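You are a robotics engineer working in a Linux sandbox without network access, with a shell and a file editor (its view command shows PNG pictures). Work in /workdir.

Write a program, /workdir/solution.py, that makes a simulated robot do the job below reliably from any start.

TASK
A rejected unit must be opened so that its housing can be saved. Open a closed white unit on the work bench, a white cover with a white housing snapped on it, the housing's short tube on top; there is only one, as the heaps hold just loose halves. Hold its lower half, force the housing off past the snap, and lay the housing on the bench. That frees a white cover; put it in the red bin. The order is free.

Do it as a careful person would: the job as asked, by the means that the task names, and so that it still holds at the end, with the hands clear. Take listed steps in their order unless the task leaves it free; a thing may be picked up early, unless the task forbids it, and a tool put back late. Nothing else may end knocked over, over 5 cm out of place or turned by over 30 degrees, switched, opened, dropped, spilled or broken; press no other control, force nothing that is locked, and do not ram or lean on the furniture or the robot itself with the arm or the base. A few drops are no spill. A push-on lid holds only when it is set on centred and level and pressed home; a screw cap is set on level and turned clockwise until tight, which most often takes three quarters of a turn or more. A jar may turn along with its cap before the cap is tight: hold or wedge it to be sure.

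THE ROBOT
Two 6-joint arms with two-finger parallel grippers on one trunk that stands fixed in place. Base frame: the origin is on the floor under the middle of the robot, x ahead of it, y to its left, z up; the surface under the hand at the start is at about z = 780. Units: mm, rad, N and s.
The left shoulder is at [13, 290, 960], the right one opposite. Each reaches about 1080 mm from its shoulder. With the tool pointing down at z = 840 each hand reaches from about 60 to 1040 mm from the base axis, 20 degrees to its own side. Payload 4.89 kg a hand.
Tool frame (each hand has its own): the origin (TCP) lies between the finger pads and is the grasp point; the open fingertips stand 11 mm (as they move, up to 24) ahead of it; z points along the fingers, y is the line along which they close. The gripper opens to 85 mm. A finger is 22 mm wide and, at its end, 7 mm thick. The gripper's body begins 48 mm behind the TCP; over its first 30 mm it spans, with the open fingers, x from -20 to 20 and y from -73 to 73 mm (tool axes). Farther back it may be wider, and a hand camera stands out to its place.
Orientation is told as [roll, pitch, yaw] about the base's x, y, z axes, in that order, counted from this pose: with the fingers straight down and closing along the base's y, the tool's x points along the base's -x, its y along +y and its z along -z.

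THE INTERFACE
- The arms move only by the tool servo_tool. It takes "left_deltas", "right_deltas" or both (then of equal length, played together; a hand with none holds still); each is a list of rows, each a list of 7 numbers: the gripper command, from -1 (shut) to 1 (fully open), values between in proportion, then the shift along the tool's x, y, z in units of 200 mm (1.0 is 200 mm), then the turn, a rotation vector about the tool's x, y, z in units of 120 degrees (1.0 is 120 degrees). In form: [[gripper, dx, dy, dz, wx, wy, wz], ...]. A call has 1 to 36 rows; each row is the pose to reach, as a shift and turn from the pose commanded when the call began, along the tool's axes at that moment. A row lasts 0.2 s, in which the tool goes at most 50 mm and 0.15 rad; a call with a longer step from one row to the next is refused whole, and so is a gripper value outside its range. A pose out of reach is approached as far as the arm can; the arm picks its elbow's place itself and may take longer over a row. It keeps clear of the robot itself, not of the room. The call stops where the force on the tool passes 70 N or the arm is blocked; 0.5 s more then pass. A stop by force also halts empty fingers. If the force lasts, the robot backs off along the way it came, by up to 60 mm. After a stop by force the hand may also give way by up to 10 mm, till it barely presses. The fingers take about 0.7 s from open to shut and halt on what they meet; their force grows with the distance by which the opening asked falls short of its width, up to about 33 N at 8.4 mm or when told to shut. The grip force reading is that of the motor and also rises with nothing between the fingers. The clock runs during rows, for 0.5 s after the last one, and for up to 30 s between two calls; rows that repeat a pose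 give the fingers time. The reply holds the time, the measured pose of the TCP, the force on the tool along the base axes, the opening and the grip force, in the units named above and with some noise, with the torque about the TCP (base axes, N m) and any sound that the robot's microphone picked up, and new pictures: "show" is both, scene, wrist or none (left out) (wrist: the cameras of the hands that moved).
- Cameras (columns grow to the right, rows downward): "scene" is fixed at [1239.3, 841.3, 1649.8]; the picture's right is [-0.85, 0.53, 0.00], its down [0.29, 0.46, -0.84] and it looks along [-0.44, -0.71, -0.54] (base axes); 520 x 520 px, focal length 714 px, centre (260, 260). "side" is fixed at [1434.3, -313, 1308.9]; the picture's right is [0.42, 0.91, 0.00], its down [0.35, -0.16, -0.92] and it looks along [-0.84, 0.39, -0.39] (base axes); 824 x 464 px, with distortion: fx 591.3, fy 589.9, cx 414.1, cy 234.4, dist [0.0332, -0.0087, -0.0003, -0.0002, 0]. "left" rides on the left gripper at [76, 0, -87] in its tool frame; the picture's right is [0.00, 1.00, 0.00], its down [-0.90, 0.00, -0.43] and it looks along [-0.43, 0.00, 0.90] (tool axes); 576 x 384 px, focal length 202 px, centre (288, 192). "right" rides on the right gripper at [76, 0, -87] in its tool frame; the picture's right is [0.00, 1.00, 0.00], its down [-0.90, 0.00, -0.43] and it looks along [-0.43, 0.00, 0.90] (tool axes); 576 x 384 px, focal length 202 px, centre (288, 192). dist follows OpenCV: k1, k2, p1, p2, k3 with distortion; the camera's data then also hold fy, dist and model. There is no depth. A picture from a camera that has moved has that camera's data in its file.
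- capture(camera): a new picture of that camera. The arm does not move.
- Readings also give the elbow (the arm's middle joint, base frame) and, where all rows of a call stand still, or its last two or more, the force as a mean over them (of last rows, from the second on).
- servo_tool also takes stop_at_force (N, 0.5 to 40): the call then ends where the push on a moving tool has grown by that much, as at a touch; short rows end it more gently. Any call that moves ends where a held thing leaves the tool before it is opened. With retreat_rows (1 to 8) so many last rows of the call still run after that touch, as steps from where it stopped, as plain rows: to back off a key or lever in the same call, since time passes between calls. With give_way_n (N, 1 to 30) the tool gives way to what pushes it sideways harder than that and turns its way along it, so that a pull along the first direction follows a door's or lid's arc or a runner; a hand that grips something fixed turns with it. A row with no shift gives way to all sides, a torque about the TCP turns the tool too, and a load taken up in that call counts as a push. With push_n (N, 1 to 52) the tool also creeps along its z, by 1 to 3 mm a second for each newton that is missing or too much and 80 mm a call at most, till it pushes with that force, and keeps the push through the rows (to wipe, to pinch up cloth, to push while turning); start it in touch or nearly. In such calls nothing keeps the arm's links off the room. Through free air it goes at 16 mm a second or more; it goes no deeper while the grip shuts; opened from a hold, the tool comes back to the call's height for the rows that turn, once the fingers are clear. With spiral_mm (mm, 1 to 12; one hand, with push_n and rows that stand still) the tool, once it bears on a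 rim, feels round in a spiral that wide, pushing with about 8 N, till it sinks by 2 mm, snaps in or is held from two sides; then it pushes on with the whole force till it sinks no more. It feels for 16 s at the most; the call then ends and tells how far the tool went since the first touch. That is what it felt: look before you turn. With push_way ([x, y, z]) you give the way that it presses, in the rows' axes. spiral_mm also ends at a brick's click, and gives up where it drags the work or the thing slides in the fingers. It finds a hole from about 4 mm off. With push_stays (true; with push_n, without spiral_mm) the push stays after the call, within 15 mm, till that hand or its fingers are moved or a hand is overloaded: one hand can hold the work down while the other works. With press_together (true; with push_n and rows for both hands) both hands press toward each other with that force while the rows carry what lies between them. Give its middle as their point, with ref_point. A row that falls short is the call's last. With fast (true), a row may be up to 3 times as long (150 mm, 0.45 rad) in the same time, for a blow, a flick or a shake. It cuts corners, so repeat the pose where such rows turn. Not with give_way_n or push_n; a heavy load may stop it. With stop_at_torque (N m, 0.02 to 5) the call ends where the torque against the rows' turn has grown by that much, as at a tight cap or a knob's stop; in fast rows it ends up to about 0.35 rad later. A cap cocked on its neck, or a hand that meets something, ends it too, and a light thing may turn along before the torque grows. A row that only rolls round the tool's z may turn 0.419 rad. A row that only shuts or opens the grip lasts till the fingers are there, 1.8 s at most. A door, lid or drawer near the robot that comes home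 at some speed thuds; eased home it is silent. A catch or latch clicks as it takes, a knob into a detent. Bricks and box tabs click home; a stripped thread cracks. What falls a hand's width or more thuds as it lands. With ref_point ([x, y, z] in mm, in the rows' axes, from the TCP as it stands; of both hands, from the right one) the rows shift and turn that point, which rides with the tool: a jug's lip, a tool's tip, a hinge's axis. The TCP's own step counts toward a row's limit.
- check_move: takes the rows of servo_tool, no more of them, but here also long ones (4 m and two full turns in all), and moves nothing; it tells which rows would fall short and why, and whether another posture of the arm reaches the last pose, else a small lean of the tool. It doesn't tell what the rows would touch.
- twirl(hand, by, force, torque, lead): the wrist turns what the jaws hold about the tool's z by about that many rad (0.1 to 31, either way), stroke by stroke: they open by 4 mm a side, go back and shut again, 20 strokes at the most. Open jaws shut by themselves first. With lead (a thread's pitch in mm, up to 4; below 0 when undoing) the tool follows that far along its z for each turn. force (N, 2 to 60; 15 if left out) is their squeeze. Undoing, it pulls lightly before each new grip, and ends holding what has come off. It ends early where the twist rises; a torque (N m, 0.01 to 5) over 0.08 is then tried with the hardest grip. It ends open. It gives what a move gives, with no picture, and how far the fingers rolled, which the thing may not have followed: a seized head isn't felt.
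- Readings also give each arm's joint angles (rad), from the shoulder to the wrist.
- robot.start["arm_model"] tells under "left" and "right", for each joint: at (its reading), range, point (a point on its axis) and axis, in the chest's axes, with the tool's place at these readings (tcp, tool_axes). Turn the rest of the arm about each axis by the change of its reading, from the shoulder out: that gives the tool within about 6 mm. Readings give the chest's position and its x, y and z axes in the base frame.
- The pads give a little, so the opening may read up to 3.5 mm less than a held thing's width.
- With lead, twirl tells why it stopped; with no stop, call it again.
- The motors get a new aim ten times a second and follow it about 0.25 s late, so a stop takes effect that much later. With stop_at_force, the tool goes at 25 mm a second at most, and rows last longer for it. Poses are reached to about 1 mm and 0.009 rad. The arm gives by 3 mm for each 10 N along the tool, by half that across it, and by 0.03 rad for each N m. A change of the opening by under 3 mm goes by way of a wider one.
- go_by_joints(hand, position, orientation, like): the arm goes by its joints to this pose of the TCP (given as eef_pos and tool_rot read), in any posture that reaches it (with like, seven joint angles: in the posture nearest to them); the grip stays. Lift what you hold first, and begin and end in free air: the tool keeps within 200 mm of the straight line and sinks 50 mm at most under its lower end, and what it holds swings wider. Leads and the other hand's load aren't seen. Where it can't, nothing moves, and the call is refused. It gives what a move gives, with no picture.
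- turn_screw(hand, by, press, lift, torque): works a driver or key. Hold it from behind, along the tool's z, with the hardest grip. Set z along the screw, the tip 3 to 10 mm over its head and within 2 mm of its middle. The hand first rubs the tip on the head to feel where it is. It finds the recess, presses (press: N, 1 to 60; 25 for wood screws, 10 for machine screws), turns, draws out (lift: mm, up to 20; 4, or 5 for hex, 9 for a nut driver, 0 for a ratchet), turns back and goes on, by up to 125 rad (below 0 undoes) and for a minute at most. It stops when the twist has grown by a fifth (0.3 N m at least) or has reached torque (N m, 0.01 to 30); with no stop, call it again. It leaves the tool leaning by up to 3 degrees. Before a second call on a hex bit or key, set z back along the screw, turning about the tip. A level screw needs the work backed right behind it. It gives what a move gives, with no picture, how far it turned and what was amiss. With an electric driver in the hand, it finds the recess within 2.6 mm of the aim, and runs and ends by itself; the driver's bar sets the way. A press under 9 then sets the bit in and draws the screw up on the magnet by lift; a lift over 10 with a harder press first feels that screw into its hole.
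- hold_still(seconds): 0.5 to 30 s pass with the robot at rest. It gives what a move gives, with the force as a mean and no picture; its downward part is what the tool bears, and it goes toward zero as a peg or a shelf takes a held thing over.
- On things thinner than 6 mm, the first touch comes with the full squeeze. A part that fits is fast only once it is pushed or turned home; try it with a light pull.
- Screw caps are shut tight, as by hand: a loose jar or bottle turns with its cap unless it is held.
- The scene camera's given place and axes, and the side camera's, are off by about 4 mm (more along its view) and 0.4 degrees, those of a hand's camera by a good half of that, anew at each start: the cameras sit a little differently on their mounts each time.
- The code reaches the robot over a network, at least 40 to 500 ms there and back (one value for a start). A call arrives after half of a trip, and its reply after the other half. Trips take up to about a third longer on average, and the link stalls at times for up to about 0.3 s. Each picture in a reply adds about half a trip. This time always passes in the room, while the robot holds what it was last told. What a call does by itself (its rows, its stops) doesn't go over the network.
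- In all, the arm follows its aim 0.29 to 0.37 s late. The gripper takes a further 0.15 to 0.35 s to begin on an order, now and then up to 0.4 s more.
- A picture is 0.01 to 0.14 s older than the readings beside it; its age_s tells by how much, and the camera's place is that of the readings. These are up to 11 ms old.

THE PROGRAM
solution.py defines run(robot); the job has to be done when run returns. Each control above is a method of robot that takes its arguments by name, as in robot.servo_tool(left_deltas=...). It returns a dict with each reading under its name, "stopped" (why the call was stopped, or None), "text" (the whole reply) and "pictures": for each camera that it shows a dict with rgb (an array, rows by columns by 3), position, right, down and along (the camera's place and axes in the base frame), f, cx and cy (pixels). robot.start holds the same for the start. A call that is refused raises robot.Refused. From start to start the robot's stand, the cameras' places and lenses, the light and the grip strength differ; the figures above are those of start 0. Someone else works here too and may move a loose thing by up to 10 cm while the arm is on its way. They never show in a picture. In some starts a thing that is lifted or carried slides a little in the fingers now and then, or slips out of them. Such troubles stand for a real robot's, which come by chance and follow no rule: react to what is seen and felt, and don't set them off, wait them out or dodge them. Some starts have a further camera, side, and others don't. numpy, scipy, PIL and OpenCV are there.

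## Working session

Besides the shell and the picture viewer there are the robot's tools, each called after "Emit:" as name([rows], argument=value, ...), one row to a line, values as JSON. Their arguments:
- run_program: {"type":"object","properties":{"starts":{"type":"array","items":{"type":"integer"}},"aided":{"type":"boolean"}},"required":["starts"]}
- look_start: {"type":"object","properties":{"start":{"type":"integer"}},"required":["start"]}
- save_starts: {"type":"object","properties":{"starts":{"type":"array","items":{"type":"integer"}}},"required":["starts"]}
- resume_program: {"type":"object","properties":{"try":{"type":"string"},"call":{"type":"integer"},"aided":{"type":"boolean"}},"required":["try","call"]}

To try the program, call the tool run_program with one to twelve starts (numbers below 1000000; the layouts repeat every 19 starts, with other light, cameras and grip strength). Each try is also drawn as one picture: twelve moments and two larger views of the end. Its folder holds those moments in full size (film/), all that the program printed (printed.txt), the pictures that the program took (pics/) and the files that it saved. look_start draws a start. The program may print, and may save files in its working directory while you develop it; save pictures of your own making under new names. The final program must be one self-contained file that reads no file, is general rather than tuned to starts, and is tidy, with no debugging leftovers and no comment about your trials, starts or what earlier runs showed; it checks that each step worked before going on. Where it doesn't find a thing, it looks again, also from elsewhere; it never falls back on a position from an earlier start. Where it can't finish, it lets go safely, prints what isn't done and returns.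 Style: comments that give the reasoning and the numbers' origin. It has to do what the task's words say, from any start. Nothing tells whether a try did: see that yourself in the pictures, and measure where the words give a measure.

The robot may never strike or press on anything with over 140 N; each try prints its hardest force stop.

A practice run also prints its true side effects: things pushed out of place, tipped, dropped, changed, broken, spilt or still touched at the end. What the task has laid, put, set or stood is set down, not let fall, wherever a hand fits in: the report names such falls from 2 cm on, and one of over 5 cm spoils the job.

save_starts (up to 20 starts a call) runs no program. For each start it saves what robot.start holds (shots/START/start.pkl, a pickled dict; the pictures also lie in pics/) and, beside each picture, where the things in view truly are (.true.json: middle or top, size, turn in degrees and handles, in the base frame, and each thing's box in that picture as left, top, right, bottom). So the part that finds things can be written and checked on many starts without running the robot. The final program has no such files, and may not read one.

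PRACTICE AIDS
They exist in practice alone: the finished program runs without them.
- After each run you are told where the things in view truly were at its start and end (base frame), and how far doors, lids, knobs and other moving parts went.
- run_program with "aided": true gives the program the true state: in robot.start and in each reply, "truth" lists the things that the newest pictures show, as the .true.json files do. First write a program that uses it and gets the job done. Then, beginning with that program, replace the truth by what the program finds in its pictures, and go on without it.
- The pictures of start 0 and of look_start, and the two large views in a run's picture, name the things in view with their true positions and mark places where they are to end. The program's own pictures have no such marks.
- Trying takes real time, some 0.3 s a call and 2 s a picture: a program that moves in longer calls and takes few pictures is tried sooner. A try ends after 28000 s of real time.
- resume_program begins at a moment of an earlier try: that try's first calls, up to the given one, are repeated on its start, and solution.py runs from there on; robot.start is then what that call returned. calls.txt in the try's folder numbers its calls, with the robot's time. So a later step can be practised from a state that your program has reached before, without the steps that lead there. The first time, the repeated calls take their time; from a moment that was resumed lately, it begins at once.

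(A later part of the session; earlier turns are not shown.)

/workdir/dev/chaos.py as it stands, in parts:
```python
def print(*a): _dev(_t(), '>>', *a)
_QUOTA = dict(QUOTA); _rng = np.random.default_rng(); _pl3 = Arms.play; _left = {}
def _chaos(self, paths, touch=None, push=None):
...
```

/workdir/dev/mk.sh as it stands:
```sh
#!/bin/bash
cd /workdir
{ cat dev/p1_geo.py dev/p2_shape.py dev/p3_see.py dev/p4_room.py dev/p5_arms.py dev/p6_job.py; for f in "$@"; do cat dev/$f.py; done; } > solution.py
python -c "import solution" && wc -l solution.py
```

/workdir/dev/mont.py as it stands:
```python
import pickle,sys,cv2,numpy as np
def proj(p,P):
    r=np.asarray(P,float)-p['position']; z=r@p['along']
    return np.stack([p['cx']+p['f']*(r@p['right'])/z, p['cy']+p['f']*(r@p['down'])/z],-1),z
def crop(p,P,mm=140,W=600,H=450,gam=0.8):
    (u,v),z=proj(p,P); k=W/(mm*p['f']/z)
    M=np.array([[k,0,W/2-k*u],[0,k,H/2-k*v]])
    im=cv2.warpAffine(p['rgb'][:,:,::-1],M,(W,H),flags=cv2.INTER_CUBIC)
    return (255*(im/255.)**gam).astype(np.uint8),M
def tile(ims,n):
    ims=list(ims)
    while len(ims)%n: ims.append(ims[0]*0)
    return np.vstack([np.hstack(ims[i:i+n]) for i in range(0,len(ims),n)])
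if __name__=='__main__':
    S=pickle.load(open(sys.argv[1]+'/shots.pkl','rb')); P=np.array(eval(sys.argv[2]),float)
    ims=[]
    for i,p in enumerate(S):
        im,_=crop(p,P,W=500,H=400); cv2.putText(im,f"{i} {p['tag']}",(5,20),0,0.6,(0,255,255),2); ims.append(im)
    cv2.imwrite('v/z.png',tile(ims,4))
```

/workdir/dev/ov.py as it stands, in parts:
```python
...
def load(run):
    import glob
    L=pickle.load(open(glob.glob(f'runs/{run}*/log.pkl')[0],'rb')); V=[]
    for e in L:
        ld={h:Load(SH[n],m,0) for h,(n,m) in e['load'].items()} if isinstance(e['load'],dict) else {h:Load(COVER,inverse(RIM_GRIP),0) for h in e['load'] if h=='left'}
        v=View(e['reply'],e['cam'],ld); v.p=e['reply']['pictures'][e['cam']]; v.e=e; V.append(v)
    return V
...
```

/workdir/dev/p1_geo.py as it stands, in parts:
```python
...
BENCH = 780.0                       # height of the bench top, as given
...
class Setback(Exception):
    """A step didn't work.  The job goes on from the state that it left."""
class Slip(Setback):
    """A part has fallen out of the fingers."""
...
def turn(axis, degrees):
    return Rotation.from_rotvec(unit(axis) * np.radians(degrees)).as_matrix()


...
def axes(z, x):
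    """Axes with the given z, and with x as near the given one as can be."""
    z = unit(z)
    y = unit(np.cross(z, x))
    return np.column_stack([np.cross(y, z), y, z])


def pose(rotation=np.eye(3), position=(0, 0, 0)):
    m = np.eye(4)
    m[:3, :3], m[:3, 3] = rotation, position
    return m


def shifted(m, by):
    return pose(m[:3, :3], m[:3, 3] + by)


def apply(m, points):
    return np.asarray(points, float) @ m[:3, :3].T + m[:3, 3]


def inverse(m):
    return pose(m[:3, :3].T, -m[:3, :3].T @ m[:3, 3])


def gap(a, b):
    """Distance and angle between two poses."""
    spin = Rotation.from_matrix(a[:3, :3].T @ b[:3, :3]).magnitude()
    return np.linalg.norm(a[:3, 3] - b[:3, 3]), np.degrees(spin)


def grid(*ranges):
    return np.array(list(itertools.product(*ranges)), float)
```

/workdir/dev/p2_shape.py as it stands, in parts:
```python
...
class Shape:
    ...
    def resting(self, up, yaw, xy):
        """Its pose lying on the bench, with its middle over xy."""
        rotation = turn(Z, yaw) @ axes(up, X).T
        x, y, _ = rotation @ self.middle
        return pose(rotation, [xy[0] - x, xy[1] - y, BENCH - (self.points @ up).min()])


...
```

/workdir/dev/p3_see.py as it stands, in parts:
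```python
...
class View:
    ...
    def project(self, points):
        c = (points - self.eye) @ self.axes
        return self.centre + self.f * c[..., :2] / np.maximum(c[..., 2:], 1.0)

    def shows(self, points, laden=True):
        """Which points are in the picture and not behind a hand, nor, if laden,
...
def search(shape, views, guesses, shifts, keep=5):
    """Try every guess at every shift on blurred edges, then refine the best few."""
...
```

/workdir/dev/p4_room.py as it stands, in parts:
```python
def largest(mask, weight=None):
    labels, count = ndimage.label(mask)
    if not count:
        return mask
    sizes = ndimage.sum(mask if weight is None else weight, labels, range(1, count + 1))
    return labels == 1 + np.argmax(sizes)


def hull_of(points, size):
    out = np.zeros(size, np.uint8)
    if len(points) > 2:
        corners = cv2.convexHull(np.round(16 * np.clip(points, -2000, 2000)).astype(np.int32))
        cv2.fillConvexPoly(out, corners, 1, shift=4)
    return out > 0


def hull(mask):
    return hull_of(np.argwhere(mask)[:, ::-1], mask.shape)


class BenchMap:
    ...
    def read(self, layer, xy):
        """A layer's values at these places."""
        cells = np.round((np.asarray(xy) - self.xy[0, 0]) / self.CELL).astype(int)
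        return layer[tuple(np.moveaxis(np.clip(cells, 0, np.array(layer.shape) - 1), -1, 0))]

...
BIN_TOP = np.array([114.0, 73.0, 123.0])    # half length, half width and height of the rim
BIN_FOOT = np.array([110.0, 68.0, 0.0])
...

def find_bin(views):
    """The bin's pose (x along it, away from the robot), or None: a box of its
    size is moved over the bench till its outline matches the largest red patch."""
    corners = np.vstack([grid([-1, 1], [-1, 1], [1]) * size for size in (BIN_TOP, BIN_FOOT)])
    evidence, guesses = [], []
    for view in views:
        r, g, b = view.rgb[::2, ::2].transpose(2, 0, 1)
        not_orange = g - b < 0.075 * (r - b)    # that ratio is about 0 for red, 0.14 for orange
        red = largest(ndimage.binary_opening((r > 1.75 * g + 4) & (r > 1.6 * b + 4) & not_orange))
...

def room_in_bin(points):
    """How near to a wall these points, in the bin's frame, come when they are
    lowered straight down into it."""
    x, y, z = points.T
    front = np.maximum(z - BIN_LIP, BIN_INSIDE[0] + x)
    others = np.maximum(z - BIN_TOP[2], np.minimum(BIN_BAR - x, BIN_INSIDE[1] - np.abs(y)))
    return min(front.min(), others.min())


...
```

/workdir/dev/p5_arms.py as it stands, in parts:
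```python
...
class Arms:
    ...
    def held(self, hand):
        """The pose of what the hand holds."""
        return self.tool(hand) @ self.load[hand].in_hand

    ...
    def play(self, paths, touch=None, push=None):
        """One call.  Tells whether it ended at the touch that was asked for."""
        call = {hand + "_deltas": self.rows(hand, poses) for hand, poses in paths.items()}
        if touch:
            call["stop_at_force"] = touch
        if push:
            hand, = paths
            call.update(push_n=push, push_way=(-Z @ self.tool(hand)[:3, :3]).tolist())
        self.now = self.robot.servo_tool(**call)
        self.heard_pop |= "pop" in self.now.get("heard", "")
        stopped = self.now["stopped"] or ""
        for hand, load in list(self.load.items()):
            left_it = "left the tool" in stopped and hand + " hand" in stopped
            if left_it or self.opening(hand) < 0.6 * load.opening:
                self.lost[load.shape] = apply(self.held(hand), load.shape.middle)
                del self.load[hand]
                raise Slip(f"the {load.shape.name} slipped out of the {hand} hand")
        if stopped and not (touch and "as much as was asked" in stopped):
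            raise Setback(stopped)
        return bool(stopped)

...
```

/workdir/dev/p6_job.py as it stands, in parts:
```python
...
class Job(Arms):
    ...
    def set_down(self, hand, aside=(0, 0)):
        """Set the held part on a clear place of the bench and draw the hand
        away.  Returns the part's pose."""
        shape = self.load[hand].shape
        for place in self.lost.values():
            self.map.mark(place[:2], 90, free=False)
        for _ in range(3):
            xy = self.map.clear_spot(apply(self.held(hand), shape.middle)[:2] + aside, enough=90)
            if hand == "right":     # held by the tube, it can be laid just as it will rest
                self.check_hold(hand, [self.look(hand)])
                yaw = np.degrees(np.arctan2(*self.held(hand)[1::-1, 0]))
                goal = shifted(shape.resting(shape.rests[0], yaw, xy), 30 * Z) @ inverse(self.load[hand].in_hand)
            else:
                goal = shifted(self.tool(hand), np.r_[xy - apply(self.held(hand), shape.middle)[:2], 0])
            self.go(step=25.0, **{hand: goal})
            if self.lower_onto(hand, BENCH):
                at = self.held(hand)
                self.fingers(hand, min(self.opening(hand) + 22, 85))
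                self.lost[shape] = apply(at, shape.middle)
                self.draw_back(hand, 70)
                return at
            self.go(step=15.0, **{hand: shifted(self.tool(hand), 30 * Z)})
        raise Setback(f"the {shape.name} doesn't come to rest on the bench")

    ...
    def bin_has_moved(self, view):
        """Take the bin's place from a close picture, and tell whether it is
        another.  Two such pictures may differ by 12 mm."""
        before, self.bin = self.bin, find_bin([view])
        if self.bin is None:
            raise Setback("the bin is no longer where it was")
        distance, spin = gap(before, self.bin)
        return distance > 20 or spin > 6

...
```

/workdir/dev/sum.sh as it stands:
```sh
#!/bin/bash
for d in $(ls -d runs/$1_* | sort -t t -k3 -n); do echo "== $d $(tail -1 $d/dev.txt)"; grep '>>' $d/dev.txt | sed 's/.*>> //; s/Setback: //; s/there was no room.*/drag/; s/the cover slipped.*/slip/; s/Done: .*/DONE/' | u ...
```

View /workdir/v/z.png

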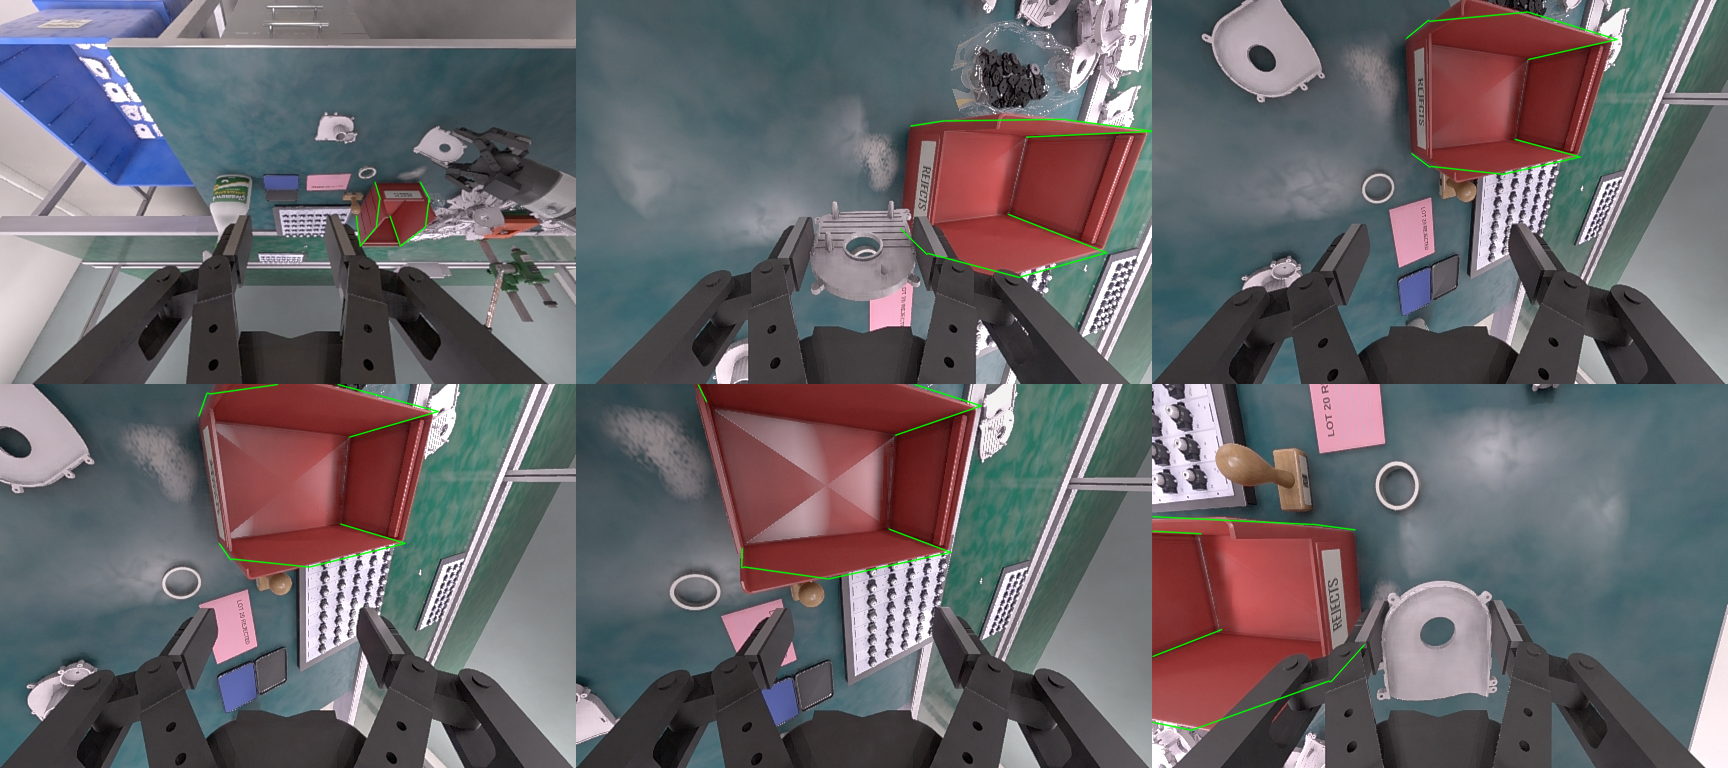

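```bash
cd /workdir && python - <<'E'
s=open('dev/p4_room.py').read()
a=s.index('def find_bin('); b=s.index('def room_in_bin(')
new='''def find_bin(views, known=None):
    """The bin's pose, or None: a box of its size is moved over the bench till
    its outline matches the largest red patch.  A patch that the picture's edge
    cuts off fits many poses, so it can only confirm and trim a known one."""
    corners = np.vstack([grid([-1, 1], [-1, 1], [1]) * size for size in (BIN_TOP, BIN_FOOT)])
    evidence, guesses = [], []
    for view in views:
        r, g, b = view.rgb[::2, ::2].transpose(2, 0, 1)
        not_orange = g - b < 0.075 * (r - b)    # that ratio is about 0 for red, 0.14 for orange
        red = largest(ndimage.binary_opening((r > 1.75 * g + 4) & (r > 1.6 * b + 4) & not_orange))
        whole = red.sum() == red[1:-1, 1:-1].sum()
        if red.sum() < 150 or (known is None and not whole):
            continue
        pixels = 2.0 * np.indices(red.shape).reshape(2, -1).T[:, ::-1]
        rays = np.c_[(pixels - view.centre) / view.f, np.ones(len(pixels))] @ view.axes.T
        points = view.eye + rays * ((BENCH + BIN_TOP[2] / 2 - view.eye[2]) / np.minimum(rays[:, 2:], -0.05))
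        evidence.append((view, np.where(hull(red), 1.0, -1.0 * view.shows(points).reshape(red.shape))))
        if whole:
            guesses += [np.r_[np.median(points[red.ravel()], axis=0)[:2], yaw] for yaw in range(-90, 90, 30)]

    def placed(p):
        return pose(turn(Z, (p[2] + 90) % 180 - 90), [p[0], p[1], BENCH])

    def misfit(p):
        """From -1 for a perfect match, with a slight pull toward the known pose."""
        box = apply(placed(p), corners)
        match = sum(votes[hull_of(view.project(box) / 2, votes.shape)].sum() for view, votes in evidence)
        pull = 0 if known is None else 0.001 * min(sum(gap(known, placed(p))), 50)
        return pull - match / max(sum((votes > 0).sum() for _, votes in evidence), 1)

    firsts = sorted(guesses, key=misfit)[:4]
    if known is not None:
        firsts.append(np.r_[known[:2, 3], heading(known)])
    best = min((optimize.minimize(misfit, p, method="Nelder-Mead", options={
        "initial_simplex": p + np.r_[[np.zeros(3)], np.diag([20, 20, 10])], "xatol": 0.3, "fatol": 0.001})
        for p in firsts), key=lambda r: r.fun, default=None)
    if best is None or best.fun > -0.65 or (not guesses and sum(gap(known, placed(best.x))) > 35):
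        return None
    return placed(best.x)


'''
open('dev/p4_room.py','w').write(s[:a]+new+s[b:])
s=open('dev/p1_geo.py').read()
s=s.replace('''def gap(a, b):''','''def heading(m):
    """Degrees by which its x is turned about the vertical."""
    return np.degrees(np.arctan2(m[1, 0], m[0, 0]))


def gap(a, b):''')
open('dev/p1_geo.py','w').write(s)
s=open('dev/p6_job.py').read()
s=s.replace('''                yaw = np.degrees(np.arctan2(*self.held(hand)[1::-1, 0]))
                goal = shifted(shape.resting(shape.rests[0], yaw, xy), 30 * Z) @ inverse(self.load[hand].in_hand)
''','''                rest = shape.resting(shape.rests[0], heading(self.held(hand)), xy)
                goal = shifted(rest, 30 * Z) @ inverse(self.load[hand].in_hand)
''')
open('dev/p6_job.py','w').write(s)
E
cat > dev/t18.py <<'E'
import sys,glob,re; sys.path.insert(0,'dev')
from ov import *
from multiprocessing import Pool
def one(d):
    out=[]
    txt=open(d+'/dev.txt').read()
    ks=[eval(m) for m in re.findall(r'find_bin v(\[[^\]]*\])',txt)]
    if not ks: return out
    V=load(d[5:]+'/../'+d[5:]); st=int(d.split('start')[1]); 
    hx=None
    m=re.search(r'find_bin v\[[^\]]*\] \[ *([\d.]+)',txt)
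    tx=min((850,900,950),key=lambda x:abs(x-float(m.group(1))))
    known=None
    for k in ks:
        t=time.time(); r=find_bin([V[i] for i in k],known); dt=time.time()-t
        out.append((d[5:],k,V[k[0]].camera,known is None,None if r is None else np.r_[r[0,3]-tx,r[1,3]-115,heading(r)],dt))
        if r is not None: known=r
    return out
if __name__=='__main__':
    ds=sorted(glob.glob('runs/01[3-9]_*')+glob.glob('runs/02*'))
    ds=[d for d in ds if glob.glob(d+'/log.pkl')]
    with Pool(4) as p: R=p.map(one,ds)
    for o in R:
        if o: print(o[0][0],' | '.join(('F' if f else '')+('None' if e is None else '%.0f %.0f %.0f'%tuple(e)) for _,k,c,f,e,dt in o), 'max %.2fs'%max(x[-1] for x in o))
E
sed -i "s#glob.glob(f'runs/{run}\*/log.pkl')\[0\]#(glob.glob(f'runs/{run}/log.pkl') or glob.glob(f'runs/{run}*/log.pkl'))[0]#" dev/ov.py; nproc; python dev/t18.py
```

```text
2
013_start10 F-2 -0 6 | -1 1 -0 | -2 2 0 | 4 2 0 | -1 -1 2 | -3 1 1 | 2 1 1 | -2 -1 1 | -3 1 0 | -0 1 1 | -2 -2 1 | -3 1 1 | -1 0 1 | -2 -2 1 | -3 0 0 | -0 0 1 | -3 -1 1 | -3 1 1 | 1 1 1 | -1 -3 1 | -3 1 1 | 1 0 1 | -2 -3 1 | -3 0 0 | -1 0 0 | -2 -2 0 | -2 1 1 | 5 1 1 | -2 -3 0 | -3 1 0 | -0 -0 1 | -2 -3 1 max 0.74s
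013_start11 F8 4 2 | 3 1 -0 | -1 2 0 | -1 1 1 | -1 -1 0 max 0.76s
013_start12 F2 -0 3 max 0.72s
013_start2 F7 5 1 | -1 -1 -0 | 10 1 -0 | 1 -0 -0 | 1 -1 0 | 1 -2 -0 max 1.13s
013_start6 F7 3 3 | 3 1 0 | 13 1 0 | 0 1 0 | 2 -0 1 | 0 -2 0 max 1.27s
013_start9 F5 0 -1 | 3 -0 -0 | 10 0 -0 | -1 -0 -1 | -1 -0 -1 | -1 -3 0 max 0.93s
014_start10 F-1 -0 4 | -3 1 1 | -3 1 1 | -3 -1 1 | -2 -1 -0 | 9 1 0 | -1 2 1 | -1 2 1 | -2 -1 1 max 0.79s
015_start6 F4 3 3 | 0 1 -0 | 8 1 0 | 0 0 0 | 1 -0 1 | 1 -1 0 max 0.67s
017_start19 F3 6 5 | -2 -2 -0 | 6 0 -0 | -1 -1 -0 | -1 -1 0 | 0 -3 0 max 0.87s
017_start20 F-2 3 2 | -2 2 -0 | 10 3 -0 | -3 2 0 | -2 2 1 | -3 0 1 max 0.87s
017_start21 F1 1 3 | 3 1 0 | 13 2 0 | 3 1 -0 | 6 -1 2 | 3 -2 1 max 0.89s
017_start22 F0 2 6 | -7 1 -0 | 3 2 0 | -4 -0 -0 | -4 -1 0 | -2 -1 -0 max 1.43s
017_start23 F0 7 2 | -1 2 -0 | 8 3 0 | 2 3 0 | 1 2 1 | 1 1 -0 max 1.35s
017_start24 F4 -2 1 | -3 -2 -0 | 4 -1 -0 | -0 -2 -1 | 1 -3 1 | 1 -4 -0 max 1.29s
017_start25 F2 4 3 | -1 1 -0 | 6 2 0 | -1 -0 -0 | -0 0 1 | 1 -1 -0 max 1.13s
017_start26 F0 1 1 | -6 1 -0 | 4 3 -0 | -3 1 -0 | -1 1 -0 | 0 1 -1 max 1.42s
017_start27 F-2 -4 2 | -2 -2 -0 | 5 -1 -0 | -0 -2 -0 | -0 -3 0 | 0 -4 -0 max 0.85s
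017_start28 F-0 11 4 | -2 1 0 | 5 1 -0 | -0 1 0 | -0 1 -0 | 0 -0 -0 max 1.16s
017_start29 F5 3 3 | 1 2 0 | -2 2 -0 | 1 2 1 | 0 1 0 | -0 -3 0 | 9 -4 -0 | 0 -4 -0 | 1 -3 -1 | 1 -2 -1 max 1.41s
017_start30 F0 4 0 | -8 -1 -0 | -2 1 -0 | -7 -1 -1 | -5 -1 -0 | -4 -2 -0 max 1.15s
020_start0 F-1 -1 5 | -2 1 -1 | -1 1 -0 | -1 1 1 | -1 -0 1 | -4 1 1 max 0.82s
020_start1 F1 -3 1 | -5 -1 -0 | -4 -0 -1 | -3 -0 0 | -3 -1 0 max 0.72s
020_start2 F11 6 -1 | -1 -1 0 | -3 -1 -0 | -1 -1 -0 | 1 -1 0 | 1 -2 -0 max 1.39s
020_start3 F5 4 3 | -4 2 0 | -4 2 0 | -2 1 1 | -1 -0 0 | -3 1 0 max 0.47s
020_start4 F4 -1 2 | 1 1 -1 | 0 2 -0 | 1 1 1 | 0 1 0 max 0.77s
020_start5 F3 7 0 | -1 5 -0 | -2 5 -0 | -1 4 0 | -1 3 0 max 0.75s
020_start7 F3 4 1 | 0 0 -0 | -1 0 -0 | -1 0 0 | -0 -2 -0 max 0.70s
020_start8 F2 -2 4 | -4 -2 0 | -0 -3 -0 | 1 -4 0 | 2 -4 -0 | -2 -2 -1 | -1 -3 -0 | 2 -3 -0 | 2 -3 -0 max 0.57s
```

```bash
cd /workdir && python - <<'E'
s=open('dev/p6_job.py').read()
s=s.replace("before, self.bin = self.bin, find_bin([view])","before, self.bin = self.bin, find_bin([view], self.bin)")
open('dev/p6_job.py','w').write(s)
s=open('dev/p5_arms.py').read()
s=s.replace('''        if stopped and not (touch and "as much as was asked" in stopped):
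            raise Setback(stopped)
''','''        if "left the tool" in stopped:      # told late of a slip that the opening has shown
            raise Slip(stopped)
        if stopped and not (touch and "as much as was asked" in stopped):
            raise Setback(stopped)
''')
open('dev/p5_arms.py','w').write(s)
E
sed -i 's/^_wrap(globals(), .find_bin., lambda r, views, \*a/_wrap(globals(), "find_bin", lambda r, views, *a/' dev/tail.py
sed "s/dict(QUOTA)/dict(cover=5)/" dev/chaos.py > dev/chaos1.py; dev/mk.sh tail chaos1; rm -f dev.txt
```

```text
1273 solution.py
```

Emit:
run_program(starts=[0,3,6,9,12,15])

```text
start 0: the program ran to its end; ended at 300 s after 177 calls; force stops 0; side effects: belt cover was dropped, not set down; plastic cover was let fall 9 cm into its place; picture: runs/021_start0/film.png
truly, at the start (base frame, mm): plastic cover middle [641.0, -157.0, 789.0], turned -89.0 degrees; reject bin middle [950.0, 115.0, 842.0], turned -90.0 degrees; spray bottle trigger middle [820.0, -354.0, 1005.0], turned to -0.0 degrees (shut 0.0, open 20.0); plastic housing middle [645.0, -147.0, 814.0], turned -89.0 degrees
truly, at the end (base frame, mm): plastic cover middle [896.0, 121.0, 794.0], turned -84.0 degrees; reject bin middle [950.0, 115.0, 842.0], turned -90.0 degrees; plastic housing middle [629.0, -116.0, 797.0], turned -90.0 degrees; spray bottle trigger middle [820.0, -354.0, 1005.0], turned to -0.0 degrees (shut 0.0, open 20.0)
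truly, parts that move: spray bottle trigger turns from 0 (shut) to 20 (open) degrees: -0 at the start, -0 to -0 on the way, -0 at the end; ink pad lid turns from 180 (shut) to 0 (open) degrees: -0 at the start, -0 to -0 on the way, -0 at the end; top bench drawer unit drawer slides from 0 (shut) to 455 (open) mm: 0 at the start, 0 to 0 on the way, 0 at the end

start 3: the program ran to its end; ended at 417 s after 240 calls; force stops 0; side effects: belt cover was dropped, not set down; plastic cover was let fall 10 cm into its place; picture: runs/021_start3/film.png
truly, at the start (base frame, mm): plastic cover middle [641.0, -157.0, 789.0], turned -89.0 degrees; reject bin middle [950.0, 115.0, 842.0], turned -90.0 degrees; spray bottle trigger middle [820.0, -354.0, 1005.0], turned to -0.0 degrees (shut 0.0, open 20.0)
truly, at the end (base frame, mm): plastic cover middle [903.0, 110.0, 794.0], turned 97.0 degrees; reject bin middle [950.0, 115.0, 842.0], turned -90.0 degrees; plastic housing middle [630.0, -113.0, 797.0], turned -90.0 degrees; spray bottle trigger middle [820.0, -354.0, 1005.0], turned to -0.0 degrees (shut 0.0, open 20.0)
truly, parts that move: spray bottle trigger turns from 0 (shut) to 20 (open) degrees: -0 at the start, -0 to -0 on the way, -0 at the end; ink pad lid turns from 180 (shut) to 0 (open) degrees: -0 at the start, -0 to -0 on the way, -0 at the end; top bench drawer unit drawer slides from 0 (shut) to 455 (open) mm: 0 at the start, 0 to 0 on the way, 0 at the end

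start 6: the program ran to its end; ended at 425 s after 193 calls; force stops 0; side effects: none; picture: runs/021_start6/film.png
truly, at the start (base frame, mm): plastic cover middle [641.0, -157.0, 789.0], turned -89.0 degrees; reject bin middle [950.0, 115.0, 842.0], turned -90.0 degrees; spray bottle trigger middle [820.0, -353.0, 1005.0], turned to -0.0 degrees (shut 0.0, open 20.0); plastic housing middle [645.0, -147.0, 814.0], turned -89.0 degrees
truly, at the end (base frame, mm): plastic cover middle [879.0, 98.0, 793.0], turned -69.0 degrees; reject bin middle [950.0, 115.0, 842.0], turned -90.0 degrees; plastic housing middle [629.0, -118.0, 797.0], turned -89.0 degrees; spray bottle trigger middle [820.0, -353.0, 1005.0], turned to -0.0 degrees (shut 0.0, open 20.0)
truly, parts that move: spray bottle trigger turns from 0 (shut) to 20 (open) degrees: -0 at the start, -0 to -0 on the way, -0 at the end; ink pad lid turns from 180 (shut) to 0 (open) degrees: -0 at the start, -0 to -0 on the way, -0 at the end

start 9: the program ran to its end; ended at 645 s after 321 calls; force stops 0; side effects: belt cover was dropped, not set down; plastic cover was let fall 9 cm into its place; picture: runs/021_start9/film.png
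truly, at the start (base frame, mm): plastic cover middle [641.0, -157.0, 789.0], turned -89.0 degrees; reject bin middle [950.0, 115.0, 842.0], turned -90.0 degrees; spray bottle trigger middle [820.0, -354.0, 1005.0], turned to -0.0 degrees (shut 0.0, open 20.0); plastic housing middle [645.0, -147.0, 814.0], turned -89.0 degrees; spray bottle middle [820.0, -390.0, 915.0], turned -90.0 degrees
truly, at the end (base frame, mm): plastic cover middle [944.0, 130.0, 794.0], turned 70.0 degrees; reject bin middle [950.0, 115.0, 842.0], turned -90.0 degrees; plastic housing middle [598.0, -119.0, 797.0], turned -90.0 degrees; spray bottle trigger middle [820.0, -354.0, 1005.0], turned to -0.0 degrees (shut 0.0, open 20.0)
truly, parts that move: spray bottle trigger turns from 0 (shut) to 20 (open) degrees: -0 at the start, -0 to -0 on the way, -0 at the end; ink pad lid turns from 180 (shut) to 0 (open) degrees: -0 at the start, -0 to -0 on the way, -0 at the end; top bench drawer unit drawer slides from 0 (shut) to 455 (open) mm: 0 at the start, 0 to 0 on the way, 0 at the end

start 12: the program ran to its end; ended at 168 s after 84 calls; force stops 0; side effects: belt cover was dropped, not set down; plastic cover was let fall 9 cm into its place; picture: runs/021_start12/film.png
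truly, at the start (base frame, mm): plastic cover middle [591.0, -157.0, 789.0], turned -89.0 degrees; reject bin middle [900.0, 115.0, 842.0], turned -90.0 degrees; spray bottle trigger middle [770.0, -353.0, 1005.0], turned to -0.0 degrees (shut 0.0, open 20.0); plastic housing middle [595.0, -147.0, 814.0], turned -89.0 degrees
truly, at the end (base frame, mm): plastic cover middle [842.0, 134.0, 793.0], turned -37.0 degrees; reject bin middle [900.0, 115.0, 842.0], turned -90.0 degrees; spray bottle trigger middle [770.0, -353.0, 1005.0], turned to -0.0 degrees (shut 0.0, open 20.0); plastic housing middle [580.0, -110.0, 797.0], turned -95.0 degrees; spray bottle middle [770.0, -390.0, 915.0], turned -90.0 degrees
truly, parts that move: spray bottle trigger turns from 0 (shut) to 20 (open) degrees: -0 at the start, -0 to -0 on the way, -0 at the end; ink pad lid turns from 180 (shut) to 0 (open) degrees: -0 at the start, -0 to -0 on the way, -0 at the end

start 15: the program ran to its end; ended at 200 s after 115 calls; force stops 0; side effects: belt cover was dropped, not set down; plastic cover was let fall 5 cm into its place; picture: runs/021_start15/film.png
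truly, at the start (base frame, mm): plastic cover middle [541.0, -157.0, 789.0], turned -89.0 degrees; reject bin middle [850.0, 115.0, 842.0], turned -90.0 degrees; spray bottle trigger middle [720.0, -353.0, 1005.0], turned to -0.0 degrees (shut 0.0, open 20.0); plastic housing middle [545.0, -147.0, 814.0], turned -89.0 degrees; spray bottle middle [720.0, -390.0, 915.0], turned -90.0 degrees; empty tape core middle [680.0, 0.0, 785.0], turned -90.0 degrees
truly, at the end (base frame, mm): plastic cover middle [785.0, 124.0, 794.0], turned -76.0 degrees; reject bin middle [850.0, 115.0, 842.0], turned -90.0 degrees; spray bottle trigger middle [720.0, -353.0, 1005.0], turned to -0.0 degrees (shut 0.0, open 20.0); plastic housing middle [527.0, -115.0, 797.0], turned -91.0 degrees; spray bottle middle [720.0, -390.0, 915.0], turned -90.0 degrees
truly, parts that move: spray bottle trigger turns from 0 (shut) to 20 (open) degrees: -0 at the start, -0 to -0 on the way, -0 at the end; ink pad lid turns from 180 (shut) to 0 (open) degrees: -0 at the start, -0 to -0 on the way, -0 at the end; top bench drawer unit drawer slides from 0 (shut) to 455 (open) mm: 0 at the start, 0 to 0 on the way, 0 at the end
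```

```bash
cd /workdir && dev/sum.sh 021; grep -v search runs/021_start9/dev.txt | grep -v -e find_bin -e white_in | cut -c1-170 | tail -62
```

```text
== runs/021_start0 time 300.3
 forced; something is in the left hand's way; the fingers missed the cover; forced; DONE;
== runs/021_start3 time 417.1
 forced x2; drag; the fingers missed the cover; slip; drag; forced x2; DONE;
== runs/021_start6 time 424.5
 slip; forced x3; drag; slip; forced; DONE;
== runs/021_start9 time 644.7
 forced x2; drag; the fingers missed the cover; slip; forced x2; drag; forced; drag; slip; DONE;
== runs/021_start12 time 168.3
 slip; forced; DONE;
== runs/021_start15 time 199.5
 forced x3; DONE;
197.6 flats_grasp None
207.4 fingers left 0.0
218.3 touch [array([768.5,  89.8, 808.3])] [[-0.8, 0.8, 1.0]]
223.9 pushed [660.9  75.  806.2] [4.4, 0.8, 4.1]
226.1 drag_clear [769.6  91.7 747.1] -> [662.1  74.4 787.6]
226.1 >> Setback: there was no room to take the cover; it has been slid into the open
247.0 hover cover [672.1  85.1 790.5] n[  -1.2    2.3 -100. ] u[ 89.7 -44.1  -2.1]
247.0 flats_grasp [666.   72.5 798.3] z[   0.    0. -100.]
261.7 fingers left 0.0
266.9 >> Setback: the fingers missed the cover
289.9 hover cover [602.6 132.3 790.4] n[  -0.2    2.3 -100. ] u[ 90.3 -43.   -1.2]
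289.9 flats_grasp [596.6 119.7 798.3] z[   0.    0. -100.]
304.1 fingers left 64.1
308.5 lost {'cover': array([601.4, 131.3, 871.2])} stopped in row 3 (left hand): the held thing left the tool; the commanded pose is now the measured one
308.5 >> Setback: the cover slipped out of the left hand
328.9 hover cover [598.   95.5 790.8] n[  3.9  -0.2 -99.9] u[ 93.5 -35.2   3.7]
328.9 flats_grasp [593.4  82.3 798.3] z[   0.    0. -100.]
340.7 fingers left 64.1
344.0 plan_bin [-10.   -9.  122.6] [-10.  -27.  122.6] z[ 33.  -25.9 -90.8] x[ -8.9 -96.6  24.3]
346.9 DROP cover [705.5 118.7 888. ]
346.9 >> Setback: forced
369.9 hover cover [665.  104.1 790.2] n[   1.1    1.6 -100. ] u[ 97.1 -23.8   0.7]
369.9 flats_grasp [661.9  90.5 798.3] z[   0.    0. -100.]
384.6 fingers left 64.2
388.2 plan_bin [-10.   -9.  121.4] [-10.  -27.  121.4] z[ 33.  -25.9 -90.8] x[ -8.9 -96.6  24.3]
391.5 check_hold left True off [ 4.2 -1.1  3.8] rot [ 123.1   -0.9 -131.1]
391.5 plan_bin [-10.   -6.  123.6] [-10.  -27.  123.6] z[ 33.  -25.9 -90.8] x[ -8.9 -96.6  24.3]
396.6 DROP cover [865.6 119.  892.6]
396.6 >> Setback: forced
430.9 hover cover [764.  109.8 788.8] n[ -8.7 -15.4  98.4] u[-98.2 -15.3 -11.1]
430.9 flats_grasp None
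441.5 fingers left 0.0
453.3 touch [array([763.1,  97.9, 816. ])] [[-0.2, 0.3, 1.2]]
458.9 pushed [656.6  72.5 813. ] [2.1, 1.8, 3.7]
461.2 drag_clear [761.5  94.4 830.7] -> [657.6  73.6 796.8]
461.2 >> Setback: there was no room to take the cover; it has been slid into the open
482.9 hover cover [667.   85.2 789.3] n[-10.9 -12.8  98.6] u[-98.6  14.3  -9. ]
482.9 flats_grasp [664.7  71.  798.3] z[   0.    0. -100.]
496.7 fingers left 63.7
500.3 plan_bin [-10.  -12.  114.1] [-10.  -27.  114.1] z[ 16.8 -25.9 -95.1] x[ -4.5 -96.6  25.5]
504.3 check_hold left True off [-3.4 -2.8 20.9] rot [   6.4 -111.    -6.4]
504.3 plan_bin [-10.  -15.  112.4] [-10.  -30.  112.4] z[ 16.8 -25.9 -95.1] x[ -4.5 -96.6  25.5]
511.9 DROP cover [844.7 114.9 877.1]
511.9 >> Setback: forced
546.0 hover cover [800.9 106.5 789.2] n[ -4.9 -16.5  98.5] u[-95.7 -27.6  -9.4]
546.0 flats_grasp None
555.2 fingers left 0.0
567.4 touch [array([801. ,  95.1, 816.1])] [[-0.2, 0.4, 1.5]]
570.9 pushed [746.3  79.6 813.3] [2.6, 1.0, 3.7]
574.2 pushed [695.3  63.8 813.6] [1.7, 1.5, 3.3]
576.4 drag_clear [801.1  90.8 831.1] -> [697.3  65.5 797.2]
576.4 >> Setback: there was no room to take the cover; it has been slid into the open
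600.4 hover cover [701.8  77.  789.2] n[ -7.8 -15.7  98.5] u[-99.  -10.8  -9.6]
600.4 flats_grasp [703.2  62.7 798.3] z[   0.    0. -100.]
612.8 fingers left 63.3
616.4 plan_bin [-10.  -12.  114.2] [-10.  -27.  114.2] z[ 16.8 -25.9 -95.1] x[ -4.5 -96.6  25.5]
619.5 check_hold left True off [-6.2 -3.4 23.2] rot [   7.  -112.9  -10.2]
619.5 plan_bin [-10. -15. 115.] [-10. -30. 115.] z[ 16.8 -25.9 -95.1] x[ -4.5 -96.6  25.5]
627.0 lost {'cover': array([943.7, 119.5, 877. ])} stopped in row 12 (left hand): the held thing left the tool; the commanded pose is now the measured one
627.0 >> Setback: the cover slipped out of the left hand
644.7 >> Done: housing on the bench, cover in the red bin.
time 644.7
```

```bash
cd /workdir && for s in 0 6 3; do echo == $s; grep -v search runs/021_start$s/dev.txt | grep -v -e find_bin -e white_in -e plan_bin | cut -c1-150 | tail -n +10; done
```

```text
== 0
 88.1 check_hold left True off [-0.5  0.2  3.1] rot [ 0.1  3.2 -1. ]
 93.5 DROP cover [862.3 117.2 902.8]
 93.5 >> Setback: forced
122.4 hover cover [783.1  26.3 796. ] n[  2.3 -16.6 -98.6] u[ 20.8 -96.4  16.8]
122.4 flats_grasp [769.5  22.7 798.3] z[   0.    0. -100.]
135.2 hover cover [783.3  25.8 795.8] n[  2.7 -16.3 -98.6] u[ 21.3 -96.3  16.5]
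142.3 fingers left 0.0
156.0 touch [array([772.9,  22.8, 816.3])] [[0.0, 0.4, 0.4]]
159.1 pushed [719.9   2.5 810.3] [2.5, -0.6, 3.1]
162.2 pushed [669.2 -15.  806.2] [1.6, 0.6, 4.8]
164.1 drag_clear [775.9  16.6 752.7] -> [671.6 -14.9 792.7]
164.1 >> Setback: something is in the left hand's way
186.7 hover cover [683.5 -13.1 790.4] n[   1.4    2.1 -100. ] u[-17.1 -98.5  -2.4]
186.7 flats_grasp [669.6 -10.7 798.3] z[   0.    0. -100.]
200.7 fingers left 4.0
211.7 hover cover [705.7   0.4 791.9] n[  2.   -6.3 -99.8] u[-12.6 -99.    6. ]
219.1 fingers left 0.0
230.3 touch [array([696.6,   3.8, 806.6])] [[0.1, 0.1, 0.6]]
233.4 pushed [684.2  59.  806.3] [0.1, -4.3, 4.8]
236.5 pushed [670.4 110.8 806.2] [1.7, -3.3, 4.5]
238.4 drag_clear [697.7  -1.4 748. ] -> [671.4 108.1 788.5]
238.4 >> Setback: the fingers missed the cover
260.8 hover cover [680.6 103.7 790.3] n[   0.7   -2.  -100. ] u[-32.4 -94.6   1.7]
260.8 flats_grasp [667.3 108.  798.3] z[   0.    0. -100.]
273.6 fingers left 64.2
280.5 check_hold left True off [9.5 0.6 1.9] rot [ 147.4   -0.2 -100.5]
286.2 DROP cover [918.9 117.  896.4]
286.2 >> Setback: forced
300.3 >> Done: housing on the bench, cover in the red bin.
time 300.3
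== 6
 83.0 pushed [630.8 115.7 852.4] [0.4, 0.1, 0.9]
 83.0 lower_onto right True -2.1
122.5 hover cover [633.9 133.8 789.1] n[ 4.1 18.6 98.2] u[ 92.4  36.8 -10.8]
122.5 flats_grasp [628.8 147.3 798.3] z[   0.    0. -100.]
137.0 fingers left 64.0
143.5 DROP cover [711.5 113.7 884. ]
143.5 >> Setback: forced
167.9 hover cover [668.4 113.4 789. ] n[13.8 11.6 98.4] u[ 96.5 -24.1 -10.7]
167.9 flats_grasp [672.2 127.3 798.3] z[   0.    0. -100.]
182.7 fingers left 64.2
189.9 DROP cover [733.3 108.1 885.6]
189.9 >> Setback: forced
215.0 hover cover [708.1 102.4 789.3] n[17.1  5.9 98.3] u[ 76.5 -63.7  -9.5]
215.0 flats_grasp [717.5 113.3 798.3] z[   0.    0. -100.]
227.4 fingers left 64.3
235.1 check_hold left True off [-0.3 -1.5 20.3] rot [   4.8 -105.2   -5.5]
240.9 DROP cover [825.  114.8 881.2]
240.9 >> Setback: forced
276.5 hover cover [754.9 108.6 789.6] n[17.3  5.7 98.3] u[ 70.8 -70.2  -8.4]
276.5 flats_grasp None
285.5 fingers left 0.0
296.8 touch [array([761.8, 115.6, 812.9])] [[-0.4, -0.2, -0.3]]
300.2 pushed [706.9 106.3 813.6] [3.2, 1.4, 5.5]
303.6 pushed [652.3  96.8 814. ] [2.5, -0.3, 4.8]
305.8 drag_clear [768.6 117.2 831.2] -> [654.3  96.5 797.4]
305.8 >> Setback: there was no room to take the cover; it has been slid into the open
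333.9 hover cover [656.4  89.7 789.3] n[15.7 12.9 97.9] u[ 94.2 -31.8 -10.9]
333.9 flats_grasp [661.2 103.3 798.3] z[   0.    0. -100.]
349.0 fingers left 63.6
351.5 lost {'cover': array([657.4,  90.2, 819.2])} stopped in row 4 (left hand): the held thing left the tool; the commanded pose is now the measured 
351.5 >> Setback: the cover slipped out of the left hand
378.6 hover cover [658.1  90.1 789.1] n[14.8 11.5 98.2] u[ 94.3 -31.7 -10.5]
378.6 flats_grasp [662.9 103.7 798.3] z[   0.    0. -100.]
392.1 fingers left 64.1
399.3 check_hold left True off [-6.7  0.3 22.4] rot [   1.  -127.8    4.6]
406.0 DROP cover [952.7 111.8 884.2]
406.0 >> Setback: forced
424.5 >> Done: housing on the bench, cover in the red bin.
time 424.5
== 3
 82.0 check_hold left True off [-1.  -1.2  4.1] rot [-0.1  1.6 -1.1]
 86.2 DROP cover [780.9 116.2 903.6]
 86.2 >> Setback: forced
112.7 hover cover [669.4 158.6 788.7] n[-18.2   1.1  98.3] u[-58.2  80.5 -11.7]
112.7 flats_grasp [657.6 150.4 798.3] z[   0.    0. -100.]
124.7 fingers left 63.4
131.1 check_hold left True off [-4.8 -1.3 23.4] rot [   6.6 -110.8   -4. ]
135.9 DROP cover [941.9 116.8 876.5]
135.9 >> Setback: forced
171.9 hover cover [785.3 110.8 791.4] n[ -5.1   0.  -99.9] u[94.5 32.2 -4.8]
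171.9 flats_grasp None
177.8 fingers left 0.0
188.2 touch [array([787.8, 102.3, 809.1])] [[0.7, -0.9, 1.1]]
191.3 pushed [734.   86.1 806.2] [2.4, 0.9, 4.2]
194.4 pushed [681.5  71.3 806.3] [1.7, 1.1, 2.9]
196.2 drag_clear [786.1 102.5 747.5] -> [682.6  71.5 788. ]
196.2 >> Setback: there was no room to take the cover; it has been slid into the open
216.1 hover cover [684.8  82.1 790.6] n[   0.8    2.6 -100. ] u[97.  24.4  1.4]
216.1 flats_grasp [688.4  68.6 798.3] z[   0.    0. -100.]
227.9 fingers left 0.2
232.3 >> Setback: the fingers missed the cover
254.3 hover cover [755.3 126.1 791.2] n[  4.    2.1 -99.9] u[99.9 -0.   4. ]
254.3 flats_grasp [755.6 112.1 798.3] z[   0.    0. -100.]
266.0 fingers left 64.0
268.1 lost {'cover': array([756.1, 125.9, 821. ])} stopped in row 4 (left hand): the held thing left the tool; the commanded pose is now the measured 
268.1 >> Setback: the cover slipped out of the left hand
298.2 hover cover [757.6 122.6 790.7] n[  -2.3    1.9 -100. ] u[100.    0.3  -2.3]
298.2 flats_grasp None
304.2 fingers left 0.0
313.6 touch [array([755.8, 113.3, 808.2])] [[-0.6, 0.0, 0.5]]
318.9 pushed [669.8  46.2 806.2] [1.3, 2.9, 3.1]
320.7 drag_clear [756.8 114.5 746.8] -> [670.2  47.1 787.3]
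320.7 >> Setback: there was no room to take the cover; it has been slid into the open
341.0 hover cover [675.6  59.  791.9] n[  6.8   1.4 -99.8] u[99.5 -7.2  6.7]
341.0 flats_grasp [675.   45.  798.3] z[   0.    0. -100.]
352.9 fingers left 63.6
358.1 DROP cover [713.6 104.6 888.5]
358.1 >> Setback: forced
379.8 hover cover [693.8  75.8 791.5] n[ -4.8   2.4 -99.9] u[99.7 -5.9 -4.9]
379.8 flats_grasp [693.   61.8 798.3] z[   0.    0. -100.]
392.5 fingers left 64.0
398.1 check_hold left True off [ 3.2 -0.5  7.7] rot [ 130.3   -2.9 -122.8]
403.7 DROP cover [923.9 116.4 889.4]
403.7 >> Setback: forced
417.1 >> Done: housing on the bench, cover in the red bin.
time 417.1
```

```bash
cd /workdir && sed "s/dict(QUOTA)/dict(unit=3, housing=2)/" dev/chaos.py > dev/chaos1.py; dev/mk.sh tail chaos1; rm -f dev.txt
```

```text
1273 solution.py
```

Emit:
run_program(starts=[0,1,2,3,4,5], aided=true)

```text
start 0: the program ran to its end; ended at 184 s after 104 calls; force stops 0; side effects: none; picture: runs/022_start0/film.png
truly, at the start (base frame, mm): plastic cover middle [641.0, -157.0, 789.0], turned -89.0 degrees; reject bin middle [950.0, 115.0, 842.0], turned -90.0 degrees; spray bottle trigger middle [820.0, -354.0, 1005.0], turned to -0.0 degrees (shut 0.0, open 20.0); plastic housing middle [645.0, -147.0, 814.0], turned -89.0 degrees
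truly, at the end (base frame, mm): plastic cover middle [976.0, 113.0, 794.0], turned 84.0 degrees; reject bin middle [950.0, 115.0, 842.0], turned -90.0 degrees; plastic housing middle [624.0, -185.0, 797.0], turned -99.0 degrees; spray bottle trigger middle [820.0, -354.0, 1005.0], turned to -0.0 degrees (shut 0.0, open 20.0)
truly, parts that move: spray bottle trigger turns from 0 (shut) to 20 (open) degrees: -0 at the start, -0 to -0 on the way, -0 at the end; ink pad lid turns from 180 (shut) to 0 (open) degrees: -0 at the start, -0 to -0 on the way, -0 at the end; top bench drawer unit drawer slides from 0 (shut) to 455 (open) mm: 0 at the start, 0 to 0 on the way, 0 at the end

start 1: the program ran to its end; ended at 264 s after 121 calls; force stops 0; side effects: none; picture: runs/022_start1/film.png
truly, at the start (base frame, mm): plastic cover middle [591.0, -157.0, 789.0], turned -89.0 degrees; reject bin middle [900.0, 115.0, 842.0], turned -90.0 degrees; spray bottle trigger middle [770.0, -354.0, 1005.0], turned to -0.0 degrees (shut 0.0, open 20.0); plastic cover middle [805.0, 367.0, 805.0], turned -71.0 degrees; plastic housing middle [595.0, -147.0, 814.0], turned -89.0 degrees
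truly, at the end (base frame, mm): plastic cover middle [896.0, 136.0, 793.0], turned 162.0 degrees; reject bin middle [900.0, 115.0, 842.0], turned -90.0 degrees; plastic housing middle [572.0, -245.0, 797.0], turned -83.0 degrees; spray bottle trigger middle [770.0, -354.0, 1005.0], turned to -0.0 degrees (shut 0.0, open 20.0); spray bottle middle [770.0, -390.0, 915.0], turned -90.0 degrees
truly, parts that move: spray bottle trigger turns from 0 (shut) to 20 (open) degrees: -0 at the start, -0 to -0 on the way, -0 at the end; ink pad lid turns from 180 (shut) to 0 (open) degrees: -0 at the start, -0 to -0 on the way, -0 at the end; top bench drawer unit drawer slides from 0 (shut) to 455 (open) mm: 0 at the start, 0 to 0 on the way, 0 at the end

start 2: the program ran to its end; ended at 312 s after 175 calls; force stops 0; side effects: none; picture: runs/022_start2/film.png
truly, at the start (base frame, mm): plastic cover middle [541.0, -157.0, 789.0], turned -89.0 degrees; reject bin middle [850.0, 115.0, 842.0], turned -90.0 degrees; spray bottle trigger middle [720.0, -353.0, 1005.0], turned to -0.0 degrees (shut 0.0, open 20.0); plastic housing middle [545.0, -147.0, 814.0], turned -89.0 degrees; spray bottle middle [720.0, -390.0, 915.0], turned -90.0 degrees
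truly, at the end (base frame, mm): plastic cover middle [843.0, 133.0, 793.0], turned -87.0 degrees; reject bin middle [850.0, 115.0, 842.0], turned -90.0 degrees; spray bottle trigger middle [720.0, -353.0, 1005.0], turned to -0.0 degrees (shut 0.0, open 20.0); plastic housing middle [520.0, -250.0, 797.0], turned -81.0 degrees; spray bottle middle [720.0, -390.0, 915.0], turned -90.0 degrees
truly, parts that move: spray bottle trigger turns from 0 (shut) to 20 (open) degrees: -0 at the start, -0 to -0 on the way, -0 at the end; ink pad lid turns from 180 (shut) to 0 (open) degrees: -0 at the start, -0 to -0 on the way, -0 at the end

start 3: the program ran to its end; ended at 272 s after 149 calls; force stops 0; side effects: none; picture: runs/022_start3/film.png
truly, at the start (base frame, mm): plastic cover middle [641.0, -157.0, 789.0], turned -89.0 degrees; reject bin middle [950.0, 115.0, 842.0], turned -90.0 degrees; spray bottle trigger middle [820.0, -354.0, 1005.0], turned to -0.0 degrees (shut 0.0, open 20.0)
truly, at the end (base frame, mm): plastic cover middle [924.0, 101.0, 794.0], turned 67.0 degrees; reject bin middle [950.0, 115.0, 842.0], turned -90.0 degrees; plastic housing middle [574.0, -293.0, 797.0], turned -85.0 degrees; spray bottle trigger middle [820.0, -354.0, 1005.0], turned to -0.0 degrees (shut 0.0, open 20.0)
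truly, parts that move: spray bottle trigger turns from 0 (shut) to 20 (open) degrees: -0 at the start, -0 to -0 on the way, -0 at the end; ink pad lid turns from 180 (shut) to 0 (open) degrees: -0 at the start, -0 to -0 on the way, -0 at the end; top bench drawer unit drawer slides from 0 (shut) to 455 (open) mm: 0 at the start, 0 to 0 on the way, 0 at the end

start 4: the program ran to its end; ended at 189 s after 110 calls; force stops 0; side effects: none; picture: runs/022_start4/film.png
truly, at the start (base frame, mm): plastic cover middle [591.0, -157.0, 789.0], turned -89.0 degrees; reject bin middle [900.0, 115.0, 842.0], turned -90.0 degrees; spray bottle trigger middle [770.0, -353.0, 1005.0], turned to -0.0 degrees (shut 0.0, open 20.0); plastic housing middle [595.0, -147.0, 814.0], turned -89.0 degrees; spray bottle middle [770.0, -390.0, 915.0], turned -90.0 degrees; ink pad middle [779.0, -250.0, 784.0], turned -90.0 degrees; lot card middle [785.0, -105.0, 781.0], turned -87.0 degrees; empty tape core middle [730.0, 0.0, 785.0], turned -90.0 degrees
truly, at the end (base frame, mm): plastic cover middle [929.0, 115.0, 794.0], turned 79.0 degrees; reject bin middle [900.0, 115.0, 842.0], turned -90.0 degrees; spray bottle trigger middle [770.0, -353.0, 1005.0], turned to -0.0 degrees (shut 0.0, open 20.0); plastic housing middle [585.0, -162.0, 797.0], turned -99.0 degrees; spray bottle middle [770.0, -390.0, 915.0], turned -90.0 degrees
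truly, parts that move: spray bottle trigger turns from 0 (shut) to 20 (open) degrees: -0 at the start, -0 to -0 on the way, -0 at the end; ink pad lid turns from 180 (shut) to 0 (open) degrees: -0 at the start, -0 to -0 on the way, -0 at the end

start 5: the program ran to its end; ended at 306 s after 137 calls; force stops 0; side effects: none; picture: runs/022_start5/film.png
truly, at the start (base frame, mm): plastic cover middle [541.0, -157.0, 789.0], turned -89.0 degrees; reject bin middle [850.0, 115.0, 842.0], turned -90.0 degrees; spray bottle trigger middle [720.0, -353.0, 1005.0], turned to -0.0 degrees (shut 0.0, open 20.0); plastic housing middle [545.0, -147.0, 814.0], turned -89.0 degrees
truly, at the end (base frame, mm): plastic cover middle [879.0, 117.0, 794.0], turned 84.0 degrees; reject bin middle [850.0, 115.0, 842.0], turned -90.0 degrees; spray bottle trigger middle [720.0, -353.0, 1005.0], turned to -0.0 degrees (shut 0.0, open 20.0); plastic housing middle [520.0, -274.0, 797.0], turned -98.0 degrees; spray bottle middle [720.0, -390.0, 915.0], turned -90.0 degrees
truly, parts that move: spray bottle trigger turns from 0 (shut) to 20 (open) degrees: -0 at the start, -0 to -0 on the way, -0 at the end; ink pad lid turns from 180 (shut) to 0 (open) degrees: -0 at the start, -0 to -0 on the way, -0 at the end; top bench drawer unit drawer slides from 0 (shut) to 455 (open) mm: 0 at the start, 0 to 0 on the way, 0 at the end
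```

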